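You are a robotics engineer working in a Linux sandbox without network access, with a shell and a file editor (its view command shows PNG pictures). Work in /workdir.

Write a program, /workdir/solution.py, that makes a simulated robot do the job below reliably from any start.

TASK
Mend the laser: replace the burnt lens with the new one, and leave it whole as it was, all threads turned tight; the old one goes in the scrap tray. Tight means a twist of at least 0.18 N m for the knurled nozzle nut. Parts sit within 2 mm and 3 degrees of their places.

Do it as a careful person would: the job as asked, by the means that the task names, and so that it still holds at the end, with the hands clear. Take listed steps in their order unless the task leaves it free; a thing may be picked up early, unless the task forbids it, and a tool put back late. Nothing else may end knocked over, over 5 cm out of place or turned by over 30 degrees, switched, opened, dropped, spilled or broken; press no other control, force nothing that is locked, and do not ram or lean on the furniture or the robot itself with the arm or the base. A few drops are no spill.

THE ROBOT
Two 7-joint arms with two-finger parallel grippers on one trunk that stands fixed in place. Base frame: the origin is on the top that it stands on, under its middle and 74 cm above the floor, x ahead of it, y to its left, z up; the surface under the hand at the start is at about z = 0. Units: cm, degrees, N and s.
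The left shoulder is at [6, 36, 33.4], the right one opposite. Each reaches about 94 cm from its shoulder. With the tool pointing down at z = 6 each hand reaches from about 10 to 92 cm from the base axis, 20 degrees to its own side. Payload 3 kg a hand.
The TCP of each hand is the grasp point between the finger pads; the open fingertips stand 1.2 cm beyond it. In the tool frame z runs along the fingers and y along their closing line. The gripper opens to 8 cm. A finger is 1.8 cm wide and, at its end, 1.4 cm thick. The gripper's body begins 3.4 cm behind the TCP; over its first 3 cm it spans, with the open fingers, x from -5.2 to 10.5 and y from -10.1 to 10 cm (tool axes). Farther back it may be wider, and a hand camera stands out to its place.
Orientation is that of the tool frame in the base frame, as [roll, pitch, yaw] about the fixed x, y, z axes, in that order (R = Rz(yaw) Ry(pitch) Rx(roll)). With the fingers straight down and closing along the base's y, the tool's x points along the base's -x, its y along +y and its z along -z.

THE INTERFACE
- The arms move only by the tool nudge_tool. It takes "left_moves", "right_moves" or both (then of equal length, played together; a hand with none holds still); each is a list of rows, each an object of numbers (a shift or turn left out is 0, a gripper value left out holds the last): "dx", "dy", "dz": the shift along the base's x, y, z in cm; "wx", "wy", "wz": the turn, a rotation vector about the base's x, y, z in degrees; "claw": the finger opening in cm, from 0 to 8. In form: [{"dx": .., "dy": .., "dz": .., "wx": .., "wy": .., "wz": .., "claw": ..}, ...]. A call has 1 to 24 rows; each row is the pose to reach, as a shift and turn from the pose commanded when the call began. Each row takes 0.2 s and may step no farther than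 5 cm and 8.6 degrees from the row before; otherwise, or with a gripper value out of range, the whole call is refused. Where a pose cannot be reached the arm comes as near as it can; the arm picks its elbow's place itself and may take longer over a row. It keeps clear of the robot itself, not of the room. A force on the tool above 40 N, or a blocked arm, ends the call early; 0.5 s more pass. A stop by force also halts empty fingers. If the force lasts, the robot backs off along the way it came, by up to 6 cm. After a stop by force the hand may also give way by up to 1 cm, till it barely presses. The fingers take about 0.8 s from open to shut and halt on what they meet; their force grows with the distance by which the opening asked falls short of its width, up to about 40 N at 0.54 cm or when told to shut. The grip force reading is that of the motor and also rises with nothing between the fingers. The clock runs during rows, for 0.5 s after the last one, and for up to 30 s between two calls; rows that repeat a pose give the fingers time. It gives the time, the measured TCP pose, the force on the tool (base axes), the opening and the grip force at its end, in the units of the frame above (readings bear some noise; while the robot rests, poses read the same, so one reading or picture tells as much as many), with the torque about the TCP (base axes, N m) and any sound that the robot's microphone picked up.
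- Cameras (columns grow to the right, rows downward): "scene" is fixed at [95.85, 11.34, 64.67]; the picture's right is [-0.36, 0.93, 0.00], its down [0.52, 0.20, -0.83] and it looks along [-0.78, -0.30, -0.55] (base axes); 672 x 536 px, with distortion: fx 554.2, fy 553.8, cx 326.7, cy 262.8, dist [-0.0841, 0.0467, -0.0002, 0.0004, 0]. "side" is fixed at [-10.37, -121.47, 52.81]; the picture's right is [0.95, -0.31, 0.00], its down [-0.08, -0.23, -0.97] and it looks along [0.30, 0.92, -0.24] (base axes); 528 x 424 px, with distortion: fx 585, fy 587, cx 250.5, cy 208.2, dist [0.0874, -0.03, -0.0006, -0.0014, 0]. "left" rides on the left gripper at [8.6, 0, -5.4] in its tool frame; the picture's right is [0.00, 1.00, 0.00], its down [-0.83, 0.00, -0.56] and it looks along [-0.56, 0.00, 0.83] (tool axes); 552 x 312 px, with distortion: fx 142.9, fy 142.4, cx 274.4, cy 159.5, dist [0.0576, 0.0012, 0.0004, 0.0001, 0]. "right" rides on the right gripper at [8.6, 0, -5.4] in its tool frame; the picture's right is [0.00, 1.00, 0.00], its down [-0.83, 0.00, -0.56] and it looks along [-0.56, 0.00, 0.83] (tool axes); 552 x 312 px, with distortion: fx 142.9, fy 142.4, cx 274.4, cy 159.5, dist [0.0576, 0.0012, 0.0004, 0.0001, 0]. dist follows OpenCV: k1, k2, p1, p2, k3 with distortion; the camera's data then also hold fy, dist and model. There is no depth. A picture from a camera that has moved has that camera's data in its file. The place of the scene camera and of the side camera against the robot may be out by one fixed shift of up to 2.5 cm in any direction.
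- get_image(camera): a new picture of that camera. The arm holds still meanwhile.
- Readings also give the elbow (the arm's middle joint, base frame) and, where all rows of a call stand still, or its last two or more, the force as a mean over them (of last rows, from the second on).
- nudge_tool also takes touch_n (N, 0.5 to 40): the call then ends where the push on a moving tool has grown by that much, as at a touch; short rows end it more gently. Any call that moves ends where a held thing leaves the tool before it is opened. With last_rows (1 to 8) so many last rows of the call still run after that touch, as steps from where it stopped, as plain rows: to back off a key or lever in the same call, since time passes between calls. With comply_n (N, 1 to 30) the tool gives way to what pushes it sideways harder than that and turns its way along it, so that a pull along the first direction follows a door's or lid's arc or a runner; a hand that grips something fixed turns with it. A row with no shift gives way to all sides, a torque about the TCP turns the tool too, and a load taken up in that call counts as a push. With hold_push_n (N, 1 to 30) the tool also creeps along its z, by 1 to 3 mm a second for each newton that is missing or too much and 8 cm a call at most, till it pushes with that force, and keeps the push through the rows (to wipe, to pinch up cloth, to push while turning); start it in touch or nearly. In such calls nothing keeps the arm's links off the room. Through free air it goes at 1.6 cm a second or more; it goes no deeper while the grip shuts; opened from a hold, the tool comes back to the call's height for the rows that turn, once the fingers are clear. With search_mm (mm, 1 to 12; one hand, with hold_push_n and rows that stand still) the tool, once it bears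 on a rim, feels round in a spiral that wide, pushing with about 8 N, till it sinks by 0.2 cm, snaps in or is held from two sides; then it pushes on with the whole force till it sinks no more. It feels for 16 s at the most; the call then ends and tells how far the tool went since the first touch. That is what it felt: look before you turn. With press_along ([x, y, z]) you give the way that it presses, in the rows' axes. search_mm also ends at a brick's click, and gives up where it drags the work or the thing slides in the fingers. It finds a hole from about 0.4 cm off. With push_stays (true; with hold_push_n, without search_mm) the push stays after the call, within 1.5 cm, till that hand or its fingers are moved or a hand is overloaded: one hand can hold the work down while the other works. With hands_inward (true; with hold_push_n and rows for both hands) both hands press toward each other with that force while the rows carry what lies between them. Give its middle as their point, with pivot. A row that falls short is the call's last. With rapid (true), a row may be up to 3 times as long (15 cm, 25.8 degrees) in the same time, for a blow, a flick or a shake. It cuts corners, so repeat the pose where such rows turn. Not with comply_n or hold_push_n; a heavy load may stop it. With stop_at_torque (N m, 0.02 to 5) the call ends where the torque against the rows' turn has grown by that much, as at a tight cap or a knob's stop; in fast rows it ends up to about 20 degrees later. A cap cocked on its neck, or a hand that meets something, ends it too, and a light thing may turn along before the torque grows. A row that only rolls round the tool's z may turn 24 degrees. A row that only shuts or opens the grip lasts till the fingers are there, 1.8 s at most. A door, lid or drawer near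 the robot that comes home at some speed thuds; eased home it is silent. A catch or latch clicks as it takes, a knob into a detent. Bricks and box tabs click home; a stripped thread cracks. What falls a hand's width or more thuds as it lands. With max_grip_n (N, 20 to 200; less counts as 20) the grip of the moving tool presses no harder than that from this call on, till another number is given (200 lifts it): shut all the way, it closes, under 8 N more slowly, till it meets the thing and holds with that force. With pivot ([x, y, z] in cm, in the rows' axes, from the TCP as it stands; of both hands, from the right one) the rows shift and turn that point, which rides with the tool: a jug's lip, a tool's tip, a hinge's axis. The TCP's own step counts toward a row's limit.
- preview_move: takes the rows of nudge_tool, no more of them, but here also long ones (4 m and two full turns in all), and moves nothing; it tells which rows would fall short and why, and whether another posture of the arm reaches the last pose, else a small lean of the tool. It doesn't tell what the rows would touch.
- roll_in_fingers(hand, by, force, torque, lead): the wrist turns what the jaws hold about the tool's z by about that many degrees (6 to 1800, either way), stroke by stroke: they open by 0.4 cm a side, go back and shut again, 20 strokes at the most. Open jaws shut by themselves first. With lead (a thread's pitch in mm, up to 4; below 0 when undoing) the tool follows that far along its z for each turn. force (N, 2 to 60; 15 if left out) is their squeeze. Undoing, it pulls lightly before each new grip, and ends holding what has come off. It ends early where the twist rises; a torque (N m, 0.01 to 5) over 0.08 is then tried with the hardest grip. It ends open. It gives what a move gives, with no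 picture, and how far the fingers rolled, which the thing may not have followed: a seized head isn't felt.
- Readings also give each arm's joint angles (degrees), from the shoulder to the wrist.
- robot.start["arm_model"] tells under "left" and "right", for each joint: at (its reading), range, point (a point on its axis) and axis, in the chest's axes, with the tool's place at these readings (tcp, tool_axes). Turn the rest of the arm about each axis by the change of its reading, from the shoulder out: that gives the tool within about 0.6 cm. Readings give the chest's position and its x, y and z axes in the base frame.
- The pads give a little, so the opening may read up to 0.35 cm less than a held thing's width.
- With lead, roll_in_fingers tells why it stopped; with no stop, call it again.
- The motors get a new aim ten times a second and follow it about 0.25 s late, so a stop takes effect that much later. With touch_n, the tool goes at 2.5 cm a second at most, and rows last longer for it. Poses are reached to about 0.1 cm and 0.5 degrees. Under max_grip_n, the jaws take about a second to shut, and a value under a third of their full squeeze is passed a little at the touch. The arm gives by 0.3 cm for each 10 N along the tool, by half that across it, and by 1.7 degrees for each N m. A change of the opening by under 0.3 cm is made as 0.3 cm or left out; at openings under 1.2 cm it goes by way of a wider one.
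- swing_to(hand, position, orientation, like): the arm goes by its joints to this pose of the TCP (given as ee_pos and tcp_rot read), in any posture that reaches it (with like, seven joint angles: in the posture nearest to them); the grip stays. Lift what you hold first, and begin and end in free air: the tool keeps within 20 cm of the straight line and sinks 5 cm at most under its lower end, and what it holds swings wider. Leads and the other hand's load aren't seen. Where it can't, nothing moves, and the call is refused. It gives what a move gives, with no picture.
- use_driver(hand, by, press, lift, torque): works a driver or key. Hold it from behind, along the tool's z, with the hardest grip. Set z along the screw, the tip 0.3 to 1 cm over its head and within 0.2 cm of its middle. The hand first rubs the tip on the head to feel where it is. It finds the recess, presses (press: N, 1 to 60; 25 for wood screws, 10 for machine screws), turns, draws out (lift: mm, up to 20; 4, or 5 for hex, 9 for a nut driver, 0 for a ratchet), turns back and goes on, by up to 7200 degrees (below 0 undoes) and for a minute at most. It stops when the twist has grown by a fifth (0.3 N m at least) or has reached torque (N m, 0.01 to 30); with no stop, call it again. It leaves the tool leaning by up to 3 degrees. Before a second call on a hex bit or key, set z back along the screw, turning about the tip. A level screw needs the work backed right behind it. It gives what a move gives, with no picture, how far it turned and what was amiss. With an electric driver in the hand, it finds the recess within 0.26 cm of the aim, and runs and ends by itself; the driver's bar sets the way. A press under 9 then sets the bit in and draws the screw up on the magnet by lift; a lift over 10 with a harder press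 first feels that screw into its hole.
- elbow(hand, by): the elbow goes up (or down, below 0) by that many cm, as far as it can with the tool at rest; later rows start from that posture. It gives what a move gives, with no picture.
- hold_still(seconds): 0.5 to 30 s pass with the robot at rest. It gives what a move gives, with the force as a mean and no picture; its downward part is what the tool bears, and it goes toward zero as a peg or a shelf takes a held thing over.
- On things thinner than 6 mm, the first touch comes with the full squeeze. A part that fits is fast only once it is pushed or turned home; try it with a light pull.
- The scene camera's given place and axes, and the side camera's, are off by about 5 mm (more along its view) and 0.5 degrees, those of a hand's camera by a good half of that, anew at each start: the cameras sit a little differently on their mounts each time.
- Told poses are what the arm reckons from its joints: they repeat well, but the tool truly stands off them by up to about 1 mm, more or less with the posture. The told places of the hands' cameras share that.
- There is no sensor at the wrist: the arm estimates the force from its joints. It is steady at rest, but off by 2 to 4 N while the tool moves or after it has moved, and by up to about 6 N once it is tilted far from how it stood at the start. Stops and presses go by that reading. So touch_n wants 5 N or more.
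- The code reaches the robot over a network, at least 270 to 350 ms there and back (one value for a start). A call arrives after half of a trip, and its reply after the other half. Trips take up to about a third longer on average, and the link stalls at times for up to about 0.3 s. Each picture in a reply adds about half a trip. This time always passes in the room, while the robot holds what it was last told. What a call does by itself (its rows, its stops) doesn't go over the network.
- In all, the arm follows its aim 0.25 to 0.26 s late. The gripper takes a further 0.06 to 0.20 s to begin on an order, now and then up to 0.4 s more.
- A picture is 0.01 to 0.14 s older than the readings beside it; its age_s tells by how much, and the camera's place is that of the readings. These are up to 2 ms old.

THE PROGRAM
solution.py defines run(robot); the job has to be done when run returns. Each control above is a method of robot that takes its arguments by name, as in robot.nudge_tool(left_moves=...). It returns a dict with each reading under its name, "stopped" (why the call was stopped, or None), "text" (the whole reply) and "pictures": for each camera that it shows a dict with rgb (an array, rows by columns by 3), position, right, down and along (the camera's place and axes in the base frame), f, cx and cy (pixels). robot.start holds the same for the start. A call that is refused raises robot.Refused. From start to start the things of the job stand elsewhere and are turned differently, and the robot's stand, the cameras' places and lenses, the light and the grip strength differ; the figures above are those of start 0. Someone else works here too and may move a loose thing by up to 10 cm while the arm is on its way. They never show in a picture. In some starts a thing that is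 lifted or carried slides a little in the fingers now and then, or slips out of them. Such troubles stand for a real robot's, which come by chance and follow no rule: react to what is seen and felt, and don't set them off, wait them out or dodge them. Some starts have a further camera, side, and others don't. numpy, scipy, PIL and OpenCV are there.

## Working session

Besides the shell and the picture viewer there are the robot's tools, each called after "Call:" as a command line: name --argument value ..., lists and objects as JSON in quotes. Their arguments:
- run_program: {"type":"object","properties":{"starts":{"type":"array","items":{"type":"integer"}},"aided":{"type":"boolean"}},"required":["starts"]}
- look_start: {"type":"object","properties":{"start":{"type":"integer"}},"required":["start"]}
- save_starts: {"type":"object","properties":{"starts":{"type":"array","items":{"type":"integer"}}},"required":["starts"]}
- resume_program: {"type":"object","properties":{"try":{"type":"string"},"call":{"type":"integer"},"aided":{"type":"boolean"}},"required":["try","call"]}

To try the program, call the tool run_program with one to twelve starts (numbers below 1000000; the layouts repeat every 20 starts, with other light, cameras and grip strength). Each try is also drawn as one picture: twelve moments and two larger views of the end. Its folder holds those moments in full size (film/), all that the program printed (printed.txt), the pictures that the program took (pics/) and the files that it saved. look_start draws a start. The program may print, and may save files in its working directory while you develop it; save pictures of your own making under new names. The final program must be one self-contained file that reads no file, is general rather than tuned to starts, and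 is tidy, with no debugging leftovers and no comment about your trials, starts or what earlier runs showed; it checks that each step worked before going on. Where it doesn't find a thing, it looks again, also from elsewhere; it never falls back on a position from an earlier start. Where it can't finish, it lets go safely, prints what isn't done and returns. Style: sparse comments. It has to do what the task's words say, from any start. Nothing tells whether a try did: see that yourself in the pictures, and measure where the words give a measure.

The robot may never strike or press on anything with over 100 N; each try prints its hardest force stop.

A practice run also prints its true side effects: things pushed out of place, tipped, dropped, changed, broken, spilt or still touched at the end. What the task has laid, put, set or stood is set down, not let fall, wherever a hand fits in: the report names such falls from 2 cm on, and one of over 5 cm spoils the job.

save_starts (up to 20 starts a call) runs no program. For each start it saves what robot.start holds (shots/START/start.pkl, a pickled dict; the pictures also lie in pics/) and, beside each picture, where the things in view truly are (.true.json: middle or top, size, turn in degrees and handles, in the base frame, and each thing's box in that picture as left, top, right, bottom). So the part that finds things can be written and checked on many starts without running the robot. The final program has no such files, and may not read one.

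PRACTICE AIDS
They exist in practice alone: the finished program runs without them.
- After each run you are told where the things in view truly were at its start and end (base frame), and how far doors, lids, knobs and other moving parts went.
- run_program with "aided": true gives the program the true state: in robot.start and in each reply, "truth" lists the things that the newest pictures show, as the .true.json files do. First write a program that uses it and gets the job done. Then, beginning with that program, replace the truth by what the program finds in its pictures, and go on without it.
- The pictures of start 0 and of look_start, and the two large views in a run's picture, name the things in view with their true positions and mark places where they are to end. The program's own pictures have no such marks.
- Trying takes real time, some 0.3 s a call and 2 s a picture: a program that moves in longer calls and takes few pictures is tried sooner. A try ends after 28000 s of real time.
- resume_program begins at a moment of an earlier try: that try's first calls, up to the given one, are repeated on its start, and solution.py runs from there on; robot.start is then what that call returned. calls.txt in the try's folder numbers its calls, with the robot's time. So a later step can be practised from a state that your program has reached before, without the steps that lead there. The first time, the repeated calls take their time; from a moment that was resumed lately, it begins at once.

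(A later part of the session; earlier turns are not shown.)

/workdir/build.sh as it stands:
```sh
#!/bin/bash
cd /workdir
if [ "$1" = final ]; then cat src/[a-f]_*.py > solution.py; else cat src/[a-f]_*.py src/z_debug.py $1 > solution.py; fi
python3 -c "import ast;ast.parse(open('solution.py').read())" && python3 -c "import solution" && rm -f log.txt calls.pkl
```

```bash
cd /workdir; head -c 29000 src/f_job.py
```

```text
# ---------------------------------------------------------------- the job

class Part:
    """A loose thing. place is its pose in the head; pose is where it was last known to be."""

    def __init__(self, name, kind, place=None, entry=0.0):
        self.name, self.kind, self.place, self.entry = name, kind, place, entry
        self.pose = None
        self.fitted = False
        self.grips_tried = []

    def waist(self):
        return apply(self.pose, (0, 0, self.kind.waist))

    def stands(self):
        return tilt_of(self.pose) < 0.5 and abs(self.pose[2, 3]) < 0.05


class Job:
    def __init__(self, robot):
        readings = dict(robot.start)
        self.robot = robot
        self.arms = [Arm(robot, side, readings) for side in ("left", "right")]
        self.arm = self.main = None
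        self.room = Room()
        self.head = None
        self.nuts = [Part("nozzle nut", NUT, place, STUD_TOP - NUT_Z) for place in NUT_PLACES]
        self.plate = Part("gas nozzle", PLATE, PLATE_PLACE, STUD_TOP - PLATE_Z)
        self.ring = Part("pressure ring", RING, pose((0, 0, RING_Z)), 0.6)
        self.burnt = Part("burnt lens", BURNT, pose((0, 0, LENS_Z)), 0.6)
        self.lens = Part("new lens", LENS, pose((0, 0, LENS_Z)), 0.6)
        self.tray = Part("scrap tray", TRAY)
        self.parts = self.nuts + [self.plate, self.ring, self.burnt, self.lens, self.tray]

    def steps(self):
        yield "find the laser head, the new lens and the scrap tray", self.survey
        for part in self.nuts + [self.plate, self.ring]:
            yield f"take off the {part.name}", lambda p=part: self.transfer(p, self.main, self.park)
        yield "put the burnt lens in the scrap tray", self.scrap
        for part in [self.lens, self.ring, self.plate] + self.nuts[::-1]:
            yield f"fit the {part.name}", lambda p=part: self.transfer(p, self.main, self.install)
        yield "check the head", self.finish

    # ---- getting about

    def other(self, arm):
        return self.arms[arm is self.arms[0]]

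    def use(self, arm):
        """Make arm the working one, with the other out of its way."""
        if arm is not self.arm:
            idle = self.other(arm)
            idle.rise_to(32)
            rest = Arm.REST[idle.side]
            idle.move(tool_pose(rest, idle.bearing(rest)), 4.8)
            self.arm = arm

    def look(self):
        view = self.arm.look()
        self.room.note(view)
        return view

    def obstacles(self, but=None):
        parts = [p for p in self.parts if p.pose is not None and p is not but]
        return [(BODY, self.head)] + [(p.kind, p.pose) for p in parts]

    def map_room(self, but=None):
        known = but is not None and but.pose is not None
        self.room.build(self.obstacles(but), [(but.kind, but.pose)] if known else [])

    def hand_points(self, opening):
        arm = self.arm
        load = [apply(arm.held, skin(arm.part.kind.solids, 0.6))] if arm.part else []
        return np.vstack([skin(fingers(opening), 0.8), HAND_SKIN] + load)

    def route(self, goal):
        """Waypoints of the lowest clear way to goal: up, across, down."""
        start = self.arm.tool
        points = self.hand_points(self.arm.opening)
        ends = [self.room.clearance(apply(T, points)) for T in (start, goal)]
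        margin = np.clip(min(ends) - 0.1, 0.9, 1.6)
        for height in np.arange(min(start[2, 3], goal[2, 3]), 36, 1.0):
            up, over = (raised(T, max(height - T[2, 3], 0)) for T in (start, goal))
            across = [up] + self.arm.line(over, 1.5, up)
            if all(self.room.clearance(apply(T, points)) >= margin for T in across):
                break
        return [up] * bool(height > start[2, 3]) + [over] + [goal] * bool(height > goal[2, 3])

    def travel(self, goal):
        for T in self.route(goal):
            self.arm.move(T, 3.0 if self.arm.part else 4.5)
        if not self.arm.part:
            self.arm.lift_elbow()

    def handiest(self, point, yaws):
        return max((tool_pose(point, yaw) for yaw in yaws), key=lambda T: self.arm.wrist_turn(T)[1])

    def awkwardness(self, T):
        """How near a pose brings the arm to its limits, the other arm or the middle post."""
        arm = self.arm
        wrist, spare = apply(T, (0, 0, -25)), arm.wrist_turn(T)[1]
        if spare < 12 or not 28 < arm.radius(wrist) < 82:
            return np.inf
        return (0.25 * max(25 - self.other(arm).radius(wrist), 0) + 0.25 * max(17 - norm(wrist[:2]), 0)
                + 0.02 * max(45 - spare, 0))

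    def first_reachable(self, options, hover):
        """The cheapest of (cost, tool pose, ...) that the arm can get to from above."""
        tried = []
        for cost, T, *rest in sorted(options, key=lambda option: option[0]):
            if cost == np.inf or len(tried) == 20:
                break
            if not any(alike(T, other) for other in tried):
                tried.append(T)
                if self.arm.can_follow(self.route(raised(T, hover)) + [T]):
                    return T, *rest
        return None

    # ---- finding things

    def overviews(self, around=None):
        """Pairs of opposite pictures, first over a point and then over the whole bench."""
        arm = self.arm
        places = [(32, 0, 40), (24, -14, 32), (34, 18, 32), (40, -26, 34), (18, 4, 32)]
        if around is not None:
            places.insert(0, (around[0], around[1], 30))
        for place in places:
            place = arm.within_reach(np.array(place, float))
            goal = tool_pose(place, arm.bearing(place) + 45 * arm.wrist_sign)
            arm.rise_to(30)
            if arm.can_follow([goal]):
                arm.move(goal)
                arm.lift_elbow()
                first = self.look()
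                arm.roll(-180 * arm.wrist_sign)
                yield [first, self.look()]

    def close_views(self, part, point):
        """Three pictures from round a point, taken as near as the hand can turn there."""
        arm = self.arm
        self.map_room(part)
        hand = self.hand_points(arm.opening)[::2]
        sweep = np.vstack([apply(tool_pose((0, 0, 0), yaw), hand) for yaw in range(0, 360, 30)])
        shifts = np.vstack([np.zeros((1, 3)), circle(5, 0, 8), circle(10, 0, 8)])
        options = []
        for shift in shifts:
            for height in np.arange(7, 24, 1.5):
                place = arm.within_reach(point + shift + (0, 0, height))
                if self.room.clearance(place + sweep) >= 1.3:
                    goal = tool_pose(place, arm.bearing(place) + 75 * arm.wrist_sign)
                    options.append((height + norm((place - point)[:2]) + 6 * self.awkwardness(goal), goal))
                    break
        for _, goal in sorted(options, key=lambda option: option[0])[:8]:
            turned = [goal @ pose(turn=(0, 0, k * 120 * arm.wrist_sign)) for k in (1, 2)]
            if arm.can_follow(self.route(goal) + turned):
                self.travel(goal)
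                views = [self.look()]
                for _ in turned:
                    arm.roll(-120 * arm.wrist_sign)
                    views.append(self.look())
                return views
        return []

    def resting_places(self, part):
        """Where the waist of a loose part may be: on the table, in the tray or on the head."""
        self.map_room(part)
        table = grid(np.arange(-12, 72, 0.5), np.arange(-60, 60, 0.5), part.kind.waist)
        above = apply(self.head, grid(np.arange(-9, 13, 0.5), np.arange(-11, 11.1, 0.5), np.arange(2, 15)))
        above = above[distance_to(self.obstacles(part), above) < part.kind.waist + 1.8]
        centres = np.r_[table[~self.room.deep_in_mound(table)], above]
        centres = centres[distance_to(self.obstacles(part), centres) > 0.2]
        for twin in self.nuts if part.kind is NUT else []:
            if twin is not part:
                centres = centres[norm(centres - twin.waist(), axis=1) > 2.3]
        return centres

    def examine(self, part, point, far_views=()):
        """Set the part's pose if a close look shows it near a point."""
        views = self.close_views(part, point) or far_views
        centres = self.resting_places(part)
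        centres = centres[norm((centres - point)[:, :2], axis=1) < 5]
        for centre in islice(patches(views, part.kind, centres), 2):
            T, support = fit_lying(views, part.kind, centre, self.obstacles(part))
            if support > 0.53:
                part.pose, part.fitted = T, False
                return True
        return False

    def hunt(self, part, views=None):
        examined = []
        around = None if part.pose is None else part.waist()
        for views in chain([views] if views else [], self.overviews(around)):
            for point in islice(patches(views, part.kind, self.resting_places(part)), 3):
                if all(norm(point - other) > 2 for other in examined):
                    examined.append(point)
                    if self.examine(part, point, views):
                        return
        raise GiveUp(f"the {part.name} is nowhere to be seen")

    def follow(self, part):
        """Correct the pose of an upright part from one picture; False if it is not there."""
        view, kind = self.look(), part.kind
        slack = ON_TABLE[:5] + (1e-3 if kind.round else 5,)
        fits = [fit([view], [(kind, np.eye(4))], pose(shift) @ part.pose, slack, self.obstacles(part))
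                for shift in np.r_[np.zeros((1, 3)), circle(0.5, 0, 4)]]
        T, support = max(fits, key=lambda found: found.support)
        if support < 0.55 or norm((T - part.pose)[:3, 3]) > 1.0:
            return False
        part.pose = T
        return True

    def find_tray(self, views):
        T, score = search(views, TRAY, (30, 0), 48)
        if score > 0.6:
            self.tray.pose = T
        return score > 0.6

    def hunt_tray(self):
        around = None if self.tray.pose is None else self.tray.pose[:3, 3]
        if not any(self.find_tray(views) for views in self.overviews(around)):
            raise GiveUp("the scrap tray is nowhere to be seen")

    def survey(self):
        self.use(self.arms[0])
        for views in self.overviews():
            self.head, score = search(views, HEAD, (30, 0), 48)
            if score > 0.65:
                break
        else:
            raise GiveUp("the laser head is nowhere to be seen")
        self.head = fit(views, WHOLE_HEAD, self.head, reaches=(3, 2, 1.5)).pose
        self.note_fitted(self.parts[:5])
        self.main = min(self.arms, key=lambda arm: abs(arm.radius(self.head[:3, 3]) - 50))
        self.use(self.main)
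        views += self.calibrate()
        if not self.find_tray(views):
            self.hunt_tray()
        self.hunt(self.lens, views)

    def note_fitted(self, parts):
        for part in parts:
            part.pose, part.fitted = self.head @ part.place, True

    def calibrate(self):
        """Opposite views of the head give its place and the camera's mounting error together."""
        arm = self.arm
        self.map_room()
        middle = self.handiest(apply(self.head, (0, 0, 19)), yaw_of(self.head) + np.array([-90, 90]))
        self.travel(middle @ pose(turn=(0, 0, 89)))
        views = [self.look()]
        for _ in range(2):
            arm.roll(89)
            views.append(self.look())
        self.head, support = fit(views, WHOLE_HEAD, self.head, calibrate=True,
                                 reaches=(6, 4, 3, 2, 1.5, 1.5))
        if support < 0.6:
            raise GiveUp("the laser head does not look as expected")
        self.note_fitted(self.parts[:5])
        arm.open(NUT_OPENING)
        close_up = tool_pose(apply(self.nuts[0].pose, (0, 0, 3.6)), yaw_of(arm.tool))
        arm.move(raised(close_up, 19 - close_up[2, 3]))
        arm.move(close_up, 2.0)
        views.append(arm.look())
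        arm.roll(-178)
        views.append(arm.look())
        self.head = fit(views, WHOLE_HEAD, self.head, calibrate=True, reaches=(3, 2, 1.5, 1.5)).pose
        self.note_fitted(self.parts[:5])
        return views[:3]

    def measure_grip(self, part, sideways):
        """Update how the part sits in the fingers: sideways, or else how far it has slid down."""
        arm = self.arm
        view = arm.look()
        spin = 1e-3 if part.kind.round else 5
        likely = (0.6, 0.15, 1e-3, 1e-3, 1e-3, spin) if sideways else (1e-3, 0.15, 0.6, 1e-3, 1e-3, spin)
        narrow, wide = (fit([view], [(part.kind, arm.held)], view.tool, slack, reaches=(7, 5, 3, 2, 1.5, 1.5))
                        for slack in (likely, (0.6, 0.15, 0.6, 0.3, 12, spin)))
        T, support = wide if wide.support > narrow.support + 0.15 else narrow
        if support < 0.45:
            raise Mishap(f"the {part.name} is not where it should be in the fingers")
        arm.held = inv(view.tool) @ T @ arm.held

    def is_seated(self, part, view):
        place = self.head @ part.place
        slack = (0.3, 0.3, 0.3, 3, 3, 1e-3 if part.kind.round else 3)
        T, support = fit([view], [(part.kind, np.eye(4))], place, slack, self.obstacles(part),
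                         reaches=(4, 3, 2, 1.5))
        error = inv(place) @ T
        return support > 0.45 and norm(error[:3, 3]) < 0.3 and tilt_of(error) < 3.5

    # ---- taking things

    def transfer(self, part, arm, put):
        """Take a part from wherever it is until put has dealt with it."""
        upset = False
        for _ in range(14):
            try:
                if upset:
                    self.recover(part)
                upset = False
                self.use(arm)
                if part.fitted:
                    self.take_out(part)
                elif not self.pick_up(part):
                    self.relay(part)
                    continue
                if put(part):
                    return
            except Mishap as mishap:
                print(f"{mishap}; trying again")
                upset = True
        raise GiveUp(f"the {part.name} could not be handled")

    def relay(self, part):
        """Have the other arm bring a part that this one cannot get at."""
        self.use(self.other(self.arm))
        if not self.pick_up(part):
            raise GiveUp(f"there is no clear way to the {part.name}")
        self.park(part, self.arms)

    def recover(self, part):
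        arm = self.arm
        if arm.holding():
            arm.move(raised(arm.tool, 3), 0.5, touch_n=15)
            self.park(part)
            return
        if arm.part:
            part.pose = upright(arm.tool[:3, 3] * (1, 1, 0))
        arm.open(max(arm.opening, part.kind.width + 0.65))
        arm.slide(raised(arm.tool, 4), 2.0)
        seat = self.head @ part.place
        if norm((seat - arm.tool)[:2, 3]) < 2 and self.is_seated(part, self.look()):
            self.note_fitted([part])
            return
        self.hunt(part)
        error = inv(seat) @ part.pose
        threaded = part.kind is NUT and error[2, 3] < THREAD_DEPTH + 0.3
        if norm(error[:2, 3]) < 0.3 and tilt_of(error) < 6 and (threaded or abs(error[2, 3]) < 0.3):
            self.note_fitted([part])

    def grip(self, part, least_width):
        arm = self.arm
        arm.close()
        if not least_width < arm.opening < part.kind.width + 0.25:
            raise Mishap(f"the fingers missed the {part.name}")
        self.note_held(part)

    def note_held(self, part):
        arm, kind = self.arm, part.kind
        arm.part, arm.held, arm.width = part, inv(arm.tool) @ part.pose, arm.opening
        if kind.round and arm.holds_squarely():
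            waist = apply(arm.held, (0, 0, kind.waist)) * (1, 0, 1)
            arm.held = pose(waist, (0, 180 - righting_lean(arm.held), 0)) @ pose((0, 0, -kind.waist))

    def head_grip(self, part):
        """The tool's pose at a fitted part: across the head, clear of the studs, for lens and ring."""
        across = 0 if part.kind in (NUT, PLATE) else 90
        point = apply(self.head @ part.place, (0, 0, part.kind.grip_z))
        if part.kind is NUT:
            point[2] = ABOVE_NOZZLE
        return self.handiest(point, yaw_of(self.head) + across + np.array([0, 180]))

    def descend_onto(self, goal):
        arm = self.arm
        arm.move(raised(goal, 0.5), 0.5, touch_n=8)
        arm.move(goal, 0.15, touch_n=6)
        arm.settle(goal, 0.08)

    def approach_fitted(self, part):
        goal = self.head_grip(part)
        self.map_room()
        self.arm.spread(NUT_OPENING if part.kind is NUT else part.kind.width + 1.2)
        self.travel(raised(goal, part.pose[2, 3] + part.kind.height + 3.2 - goal[2, 3]))
        self.descend_onto(goal)

    def take_out(self, part):
        arm = self.arm
        self.approach_fitted(part)
        if part.kind is NUT:
            self.unscrew(part)
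        else:
            self.grip(part, part.kind.width - 0.35)
        part.fitted = False
        arm.move(raised(arm.tool, part.entry + (0.3 if part.kind is NUT else 1.8)), 0.4, touch_n=15)

    def unscrew(self, nut):
        arm = self.arm
        for rise in np.arange(1, 20) * PITCH * arm.STROKE / 360:
            arm.regrip(1, ABOVE_NOZZLE)
            arm.stroke(arm.STROKE)
            if rise > 0.9 * THREAD_DEPTH:
                nut.pose = raised(self.head @ nut.place, THREAD_DEPTH)
                self.note_held(nut)
                if arm.pulls_free(1.0):
                    return
        raise GiveUp("a nut does not come off")

    def grips(self, part):
        """Ways to take a loose part, as (cost, tool pose, width); the cheapest set it upright."""
        kind, axis, waist = part.kind, part.pose[:3, 2], part.waist()
        body = apply(part.pose, skin(kind.solids, 0.5))
        habit = yaw_of(self.head) + 90 if kind.round else yaw_of(part.pose)
        for lean in (0, -12, MIN_LEAN, 12, 25, 40):
            for yaw in np.arange(0, 360, 10) + (habit if tilt_of(part.pose) < 5 else yaw_of(part.pose)):
                T = tool_pose(waist, yaw, lean)
                width, needed = kind.width, righting_lean(inv(T) @ part.pose)
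                cost = 0.08 * abs(needed - np.clip(needed, MIN_LEAN, 60)) + 3 * (abs(needed) > 5)
                if abs(T[:3, 1] @ axis) > 0.25:
                    if not kind.round:
                        continue
                    width, cost = 2 * abs((body - waist) @ T[:3, 1]).max(), 14
                cost += 0.01 * abs(lean) + 0.002 * abs(wrap(2 * (yaw - habit))) + 2 * abs(T[:3, 1] @ axis)
                depth = (kind.grip_z - kind.waist) * abs(T[:3, 2] @ axis)
                lowest = apply(T, self.hand_points(width))[:, 2].min()
                depth = max(depth, (0.12 - lowest) / -T[2, 2])
                for shallower in (0, 0.5) if waist[2] > 2.8 or depth < 0.6 else (0,):
                    grip = T @ pose((0, 0, -depth - shallower))
                    if min(s.distance(apply(inv(grip), body)).min() for s in PALM + HAND_CAMERA) > 0.15:
                        yield cost + 2 * shallower, grip, width

    def plan_pick(self, part):
        """A clear, reachable grip and the opening for it, or None."""
        self.map_room(part)
        options = []
        for cost, T, width in self.grips(part):
            cost += self.awkwardness(T) + 4 * sum(alike(T, other) for other in part.grips_tried)
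            if cost == np.inf:
                continue
            palm = min(self.room.clearance(apply(raised(T, dz), HAND_SKIN)) for dz in (0, 2, 4.5, 8))
            for opening in (width + 1.5, width + 0.6) if palm > 0.25 else ():
                tips = min(self.room.clearance(apply(raised(T, dz), skin(fingers(opening), 0.6)))
                           for dz in (0, 1.5, 3))
                if tips > 0.1:
                    options.append((cost - min(palm, 2.5) - 1.5 * min(tips, 1) - opening + width, T, opening))
        return self.first_reachable(options, 4)

    def pick_up(self, part):
        arm, kind = self.arm, part.kind
        for looked_again in (False, True):
            plan = self.plan_pick(part)
            if plan is None:
                return False
            goal, opening = plan
            part.grips_tried.append(goal)
            expected = part.pose
            top = apply(expected, skin(kind.solids))[:, 2].max()
            arm.spread(opening)
            self.travel(raised(goal, top + 2.8 - goal[2, 3]))
            if not part.stands() or self.follow(part) or looked_again:
                break
            self.hunt(part)
        self.descend_onto(part.pose @ inv(expected) @ goal)
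        self.grip(part, kind.width - 0.35 if part.stands() else 1.2)
        part.grips_tried.clear()
        if part is not self.burnt and arm.holds_upright():
            self.measure_grip(part, sideways=True)
        arm.move(raised(arm.tool, 3), 0.5, touch_n=15)
        return True

    # ---- putting things down

    def setting_pose(self, lean):
        """The tool's pose that sets its load down at the origin, and how far the load then falls."""
        arm = self.arm
        T = tool_pose((0, 0, 0), 0, lean)
        load = apply(T @ arm.held, skin(arm.part.kind.solids, 0.5))[:, 2].min()
        lowest = min(apply(T, self.hand_points(arm.opening))[:, 2].min(), load)
        waist = apply(T @ arm.held, (0, 0, arm.part.kind.waist))
        return pose((-waist[0], -waist[1], -lowest)) @ T, load - lowest

    def plan_spot(self, part, arms, lean):
        """A tool pose that sets the held part on bare table, where arms can take it again."""
        arm, steep = self.arm, lean > 25
        setting = self.setting_pose(lean)[0]
        spots = grid(np.arange(10, 58, 2), np.arange(-44, 45, 2), 0)
        spots = spots[self.room.clearance(spots[:, None] + circle(1.5, 0.5, 8)) > 2]
        cost = norm((spots - arm.tool[:3, 3])[:, :2], axis=1) + 3 * np.maximum(19 - norm(spots, axis=1), 0)
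        for a in arms:
            cost += 6 * np.maximum((40 if steep else 35) - a.radius(spots), 0)
            cost += 6 * np.maximum(a.radius(spots) - 68, 0)
            cost += 3 * np.maximum(28 - self.other(a).radius(spots), 0)
        for thing in (self.lens, self.tray):
            if thing is not part and not thing.fitted:
                apart = norm(spots - thing.pose[:3, 3], axis=1)
                cost += 3 * np.maximum((15 if part is self.plate else 10) - apart, 0)
        hands = [apply(setting, self.hand_points(part.kind.width + 1.5))]
        hands += [apply(tool_pose((0, 0, part.kind.grip_z), 0, again), self.hand_points(8)[:-1:2])
                  for again in ([0, MIN_LEAN] if steep else [0])]
        points = np.vstack(hands)
        options = []
        for yaw in yaw_of(arm.tool) + np.arange(-180, 180, 20):
            inward = abs(wrap(yaw - np.array([arm.bearing(spot) for spot in spots])))
            some = np.nonzero((inward < 45) | (not steep))[0]
            some = some[np.argsort(cost[some])[:150]]
            room = self.room.clearance(spots[some, None] + apply(upright((0, 0, 0), yaw), points[::2]))
            for i, clear in zip(some[room > 1.0], room[room > 1.0]):
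                T = upright(spots[i], yaw) @ setting
                turn = 0.3 * inward[i] if steep else 0.08 * abs(arm.wrist_turn(T)[0])
                options.append((cost[i] - 6 * min(clear, 2.8) + turn + 6 * self.awkwardness(T), T))
        return self.first_reachable(options, 3)

    def set_down(self, part, goal, opening):
        arm = self.arm
        arm.move(raised(goal, 1.5), 0.5, touch_n=8)
        if arm.lower(goal, beyond=0.6) > 1.3:
            raise Mishap(f"something is under the {part.name}")
        part.pose = arm.tool @ arm.held
        arm.open(opening)
        arm.move(raised(arm.tool, max(part.kind.height - part.kind.grip_z + 2.5, 4.5)), 1.5)

    def park(self, part, arms=None):
        """Set the held part on the table, leaning to right it; tells whether it then stands."""
        arm = self.arm
        self.map_room(part)
        lean = present = righting_lean(inv(arm.tool))
        if arm.holds_squarely():
            lean = np.clip(righting_lean(arm.held), MIN_LEAN, 66)
            while lean > 45 and self.setting_pose(lean)[1] > 0.9:
                lean -= 2
        plan = self.plan_spot(part, arms or [arm], lean) or self.plan_spot(part, [arm], present)
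        if plan is None:
            raise GiveUp(f"there is no room to set the {part.name} down")
        level = tilt_of(plan[0] @ arm.held) < 3 and arm.holds_squarely()
        self.travel(raised(plan[0], 3))
        self.set_down(part, plan[0], part.kind.width + 1.5)
        if level:
            part.pose = upright(part.pose[:3, 3] * (1, 1, 0), yaw_of(part.pose))
        if not (level and self.follow(part) or self.examine(part, part.waist())):
            self.hunt(part)
        return tilt_of(part.pose) < 10

    def scrap(self):
        carrier = min(self.arms, key=lambda arm: abs(arm.radius(self.tray.pose[:3, 3]) - 58))
        if carrier.radius(self.head[:3, 3]) < 32:
            self.transfer(self.burnt, self.main, lambda part: self.park(part, self.arms))
        self.use(carrier)
        self.hunt_tray()
        self.transfer(self.burnt, carrier, self.discard)

    def plan_discard(self):
        arm = self.arm
        self.map_room(self.burnt)
        points = self.hand_points(BURNT.width + 0.7)
        options = []
        for lean in (0, 12, -12):
            for yaw in yaw_of(self.tray.pose) + np.arange(0, 360, 15):
                for shift in grid((-1.5, 0, 1.5), (-1.5, 0, 1.5), TRAY_FLOOR):
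                    T = upright(apply(self.tray.pose, shift), yaw) @ pose(turn=(0, lean, 0)) @ inv(arm.held)
                    T = raised(T, 2.6 * np.sin(np.radians(abs(lean))))
                    room = self.room.clearance(apply(raised(T, 1.2), points))
                    if room > 0.4:
                        turn = abs(arm.wrist_turn(T)[0])
                        options.append((0.15 * abs(lean) + 0.6 * self.awkwardness(T) - 2 * room
                                        + 0.2 * norm(shift) + 0.003 * turn, T))
        plan = self.first_reachable(options, 4)
        if plan is None:
            raise Mishap("there is no clear way into the scrap tray")
        return plan[0]

    def discard(self, part):
        arm, tray = self.arm, self.tray
        if tilt_of(arm.held) < 155 or not arm.holds_squarely():
            self.park(part)
            return False
        for _ in range(4):
            goal, expected = self.plan_discard(), tray.pose
            self.travel(raised(goal, 4))
            if not self.find_tray([self.look()]):
                self.park(part)
                self.hunt_tray()
                return False
            if norm((tray.pose - expected)[:3, 3]) < 1.0:
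                break
        else:
            raise Mishap("the scrap tray keeps being elsewhere")
        self.set_down(part, goal, part.kind.width + 0.7)
        part.pose = upright(np.r_[part.pose[:2, 3], TRAY_FLOOR])
        if not self.follow(part):
            self.hunt(part)
        x, y, z = apply(inv(tray.pose), part.waist())
        return abs(x) < 4 and abs(y) < 5 and z < 2

    # ---- rebuilding

    def install(self, part):
        arm = self.arm
        if not arm.holds_upright():
            self.park(part)
            return False
        place = self.head @ part.place
        if part.kind.round:
            place = upright(place[:3, 3], yaw_of(arm.tool if part.kind is NUT else self.head_grip(part)))
        if arm.wrist_turn(place @ inv(arm.held))[1] < 15:
            place = place @ upright((0, 0, 0), 180)
        rest = THREAD_DEPTH if part.kind is NUT else 0.0
        self.map_room(part)
        self.travel(raised(place @ inv(arm.held), part.entry + 1.8))
        for attempt in range(3):
            self.measure_grip(part, sideways=False)
            if not arm.holds_upright():
                self.park(part)
                return False
            goal = tool_pose((place @ inv(arm.held))[:3, 3], yaw_of(place @ inv(arm.held)))
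            arm.settle(raised(goal, part.entry + 0.3))
            gap = arm.lower(raised(goal, rest))
            if gap > 0.22:
                gap = arm.feel_in(raised(goal, rest), 2 + attempt)
                gap = arm.lower(raised(arm.tool, -gap)) if gap > 0.22 else gap
            if gap <= 0.22:
                break
            arm.move(raised(goal, part.entry + 1.8), 0.5)
        else:
            raise Mishap(f"the {part.name} does not go into its place")
        if part.kind is NUT:
            self.screw_on(part)
        else:
            arm.open(part.kind.width + 1.0)
        self.note_fitted([part])
        arm.move(raised(arm.tool, part.kind.height - part.kind.grip_z + 3.2), 1.0)
        if part.kind is NUT:
            arm.roll(arm.wrist_turn(self.head_grip(part))[0])
        if not self.is_seated(part, self.look()):
            raise Mishap(f"the {part.name} does not sit right")
        return True

    def screw_on(self, nut):
        arm = self.arm
        for _ in range(3):
            arm.roll(arm.wind_up
```

```bash
cd /workdir; tail -c +29001 src/f_job.py
```

```text
_angle(-1))
            arm.nudge([{"dz": -0.1}])
            start = arm.tool
            arm.stroke(-arm.STROKE)
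            if not arm.pulls_free(0.5):
                break
            arm.lower(raised(arm.tool, start[2, 3] - arm.tool[2, 3]))
        else:
            raise Mishap("the nut's thread does not catch")
        arm.open(NUT_OPENING)
        self.note_fitted([nut])
        arm.settle(tool_pose(self.head_grip(nut)[:3, 3], yaw_of(arm.tool)), 0.06)
        for _ in range(int(360 * THREAD_DEPTH / PITCH / arm.STROKE) - 1):
            arm.regrip(-1, ABOVE_NOZZLE)
            arm.stroke(-arm.STROKE, stop_at_torque=3 * TIGHT)
        self.tighten()

    def tighten(self):
        """Turn on until the nut twice withstands the twist, read against the hand at ease."""
        arm, held_out = self.arm, 0
        for _ in range(14):
            arm.regrip(-1, ABOVE_NOZZLE)
            arm.stroke(-90 if held_out else -180, stop_at_torque=3 * TIGHT)
            loaded = arm.reading("wrist_torque")[2]
            arm.open(NUT_OPENING)
            held_out += loaded - arm.reading("wrist_torque")[2] >= TIGHT
            if held_out == 2:
                return
        raise GiveUp("a nut does not come tight")

    def finish(self):
        """The first nut is tried again, since the second may have eased it."""
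        nut = self.nuts[1]
        self.approach_fitted(nut)
        self.tighten()
        self.arm.move(raised(self.arm.tool, 7), 1.5)
        self.arm.roll(self.arm.wrist_turn(self.head_grip(nut))[0])
        view = self.look()
        for part in self.nuts + [self.plate]:
            if not self.is_seated(part, view):
                raise GiveUp(f"the {part.name} does not sit right")

    def let_go(self):
        arm = self.arm
        if arm is None:
            return
        try:
            if arm.holding():
                self.park(arm.part)
        except (Mishap, GiveUp, self.robot.Refused) as trouble:
            print(trouble)
        still_held, arm.part = arm.holding(), None
        if still_held:
            arm.slide(raised(arm.tool, 1.3 - arm.tool[2, 3]), 0.5, touch_n=8)
        arm.open(min(arm.opening + 0.7, 8))
        arm.slide(raised(arm.tool, max(26 - arm.tool[2, 3], 0)), 2.5)


def run(robot):
    job = Job(robot)
    steps = list(job.steps())
    for i, (_, step) in enumerate(steps):
        try:
            step()
        except (Mishap, GiveUp, robot.Refused) as trouble:
            print(f"Stopped: {trouble}. Not done: " + "; ".join(name for name, _ in steps[i:]))
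            break
    else:
        print("The lens is replaced and the head is whole and tight.")
    job.let_go()
```

```bash
cd /workdir; ./build.sh && echo built
```

```text
built
```

Call:
run_program --starts '[1,3,4]' --aided true

```text
start 1: the program ran to its end; ended at 869 s after 389 calls; force stops 1, the hardest at 40 N; side effects: none; picture: runs/017_start1/film.png
truly, at the start (base frame, cm): lens middle [24.2, -30.3, 1.0], turned 108.0 degrees; pressure ring middle [26.0, -6.0, 8.1], turned -90.0 degrees; gas nozzle middle [26.0, -6.0, 12.0], turned -90.0 degrees; knurled nozzle nut middle [26.0, -0.5, 10.6], turned -90.0 degrees; knurled nozzle nut middle [26.0, -11.5, 10.6], turned -90.0 degrees; burnt lens middle [26.0, -6.0, 6.9], turned -90.0 degrees; leaflet middle [56.1, -13.8, 13.3], turned -74.0 degrees
truly, at the end (base frame, cm): lens middle [25.9, -6.0, 6.9], turned 137.0 degrees; pressure ring middle [26.0, -6.0, 8.1], turned -91.0 degrees; gas nozzle middle [26.1, -6.1, 12.0], turned 90.0 degrees; knurled nozzle nut middle [26.0, -0.5, 10.6], turned -28.0 degrees; knurled nozzle nut middle [26.0, -11.5, 10.6], turned -51.0 degrees; burnt lens middle [26.0, 24.1, 1.4], turned -44.0 degrees; scrap tray top [26.0, 24.0, 0.4], turned -90.0 degrees; scrap tray middle [26.0, 24.0, 1.4], turned -90.0 degrees; leaflet middle [56.1, -13.8, 13.3], turned -74.0 degrees
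the gas nozzle slipped; trying again
The lens is replaced and the head is whole and tight.

start 3: the program ran to its end; ended at 844 s after 379 calls; force stops 2, the hardest at 40 N; side effects: none; picture: runs/017_start3/film.png
truly, at the start (base frame, cm): lens middle [14.4, -8.7, 1.0], turned 91.0 degrees; pressure ring middle [26.0, -6.0, 8.1], turned -90.0 degrees; gas nozzle middle [26.0, -6.0, 12.0], turned -90.0 degrees; knurled nozzle nut middle [26.0, -0.5, 10.6], turned -90.0 degrees; knurled nozzle nut middle [26.0, -11.5, 10.6], turned -90.0 degrees; burnt lens middle [26.0, -6.0, 6.9], turned -90.0 degrees; scrap tray top [26.0, 24.0, 0.4], turned -90.0 degrees; leaflet middle [55.4, -10.3, 13.3], turned -106.0 degrees; torch middle [63.0, 38.0, 2.2], turned -70.0 degrees
truly, at the end (base frame, cm): lens middle [26.0, -5.9, 6.9], turned 1.0 degrees; pressure ring middle [26.0, -5.9, 8.1], turned -90.0 degrees; gas nozzle middle [26.1, -6.0, 12.0], turned -90.0 degrees; knurled nozzle nut middle [26.0, -0.5, 10.6], turned -34.0 degrees; knurled nozzle nut middle [26.0, -11.5, 10.6], turned -58.0 degrees; burnt lens middle [26.1, 24.1, 1.4], turned -44.0 degrees; scrap tray top [26.0, 24.0, 0.4], turned -90.0 degrees; leaflet middle [55.4, -10.3, 13.3], turned -106.0 degrees; scrap tray middle [26.0, 24.0, 1.4], turned -90.0 degrees
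The lens is replaced and the head is whole and tight.

start 4: the program ran to its end; ended at 773 s after 370 calls; force stops 0; side effects: none; picture: runs/017_start4/film.png
truly, at the start (base frame, cm): lens middle [4.7, -20.3, 1.0], turned 161.0 degrees; pressure ring middle [21.0, -11.0, 8.1], turned -90.0 degrees; gas nozzle middle [21.0, -11.0, 12.0], turned -90.0 degrees; knurled nozzle nut middle [21.0, -5.5, 10.6], turned -90.0 degrees; knurled nozzle nut middle [21.0, -16.5, 10.6], turned -90.0 degrees; burnt lens middle [21.0, -11.0, 6.9], turned -90.0 degrees; scrap tray top [21.0, 19.0, 0.4], turned -90.0 degrees; leaflet middle [52.7, 0.3, 13.3], turned -102.0 degrees
truly, at the end (base frame, cm): lens middle [21.0, -11.0, 6.9], turned -138.0 degrees; pressure ring middle [21.1, -10.9, 8.1], turned -90.0 degrees; gas nozzle middle [21.0, -10.9, 12.0], turned -90.0 degrees; knurled nozzle nut middle [21.0, -5.5, 10.6], turned 0.0 degrees; knurled nozzle nut middle [34.1, -25.9, 0.8], turned -4.0 degrees; burnt lens middle [20.9, 19.3, 1.4], turned -43.0 degrees; scrap tray top [21.0, 19.0, 0.4], turned -90.0 degrees; scrap tray middle [21.0, 19.0, 1.4], turned -90.0 degrees; leaflet middle [52.7, 0.3, 13.3], turned -102.0 degrees
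Stopped: a nut does not come tight. Not done: fit the nozzle nut; fit the nozzle nut; check the head
```

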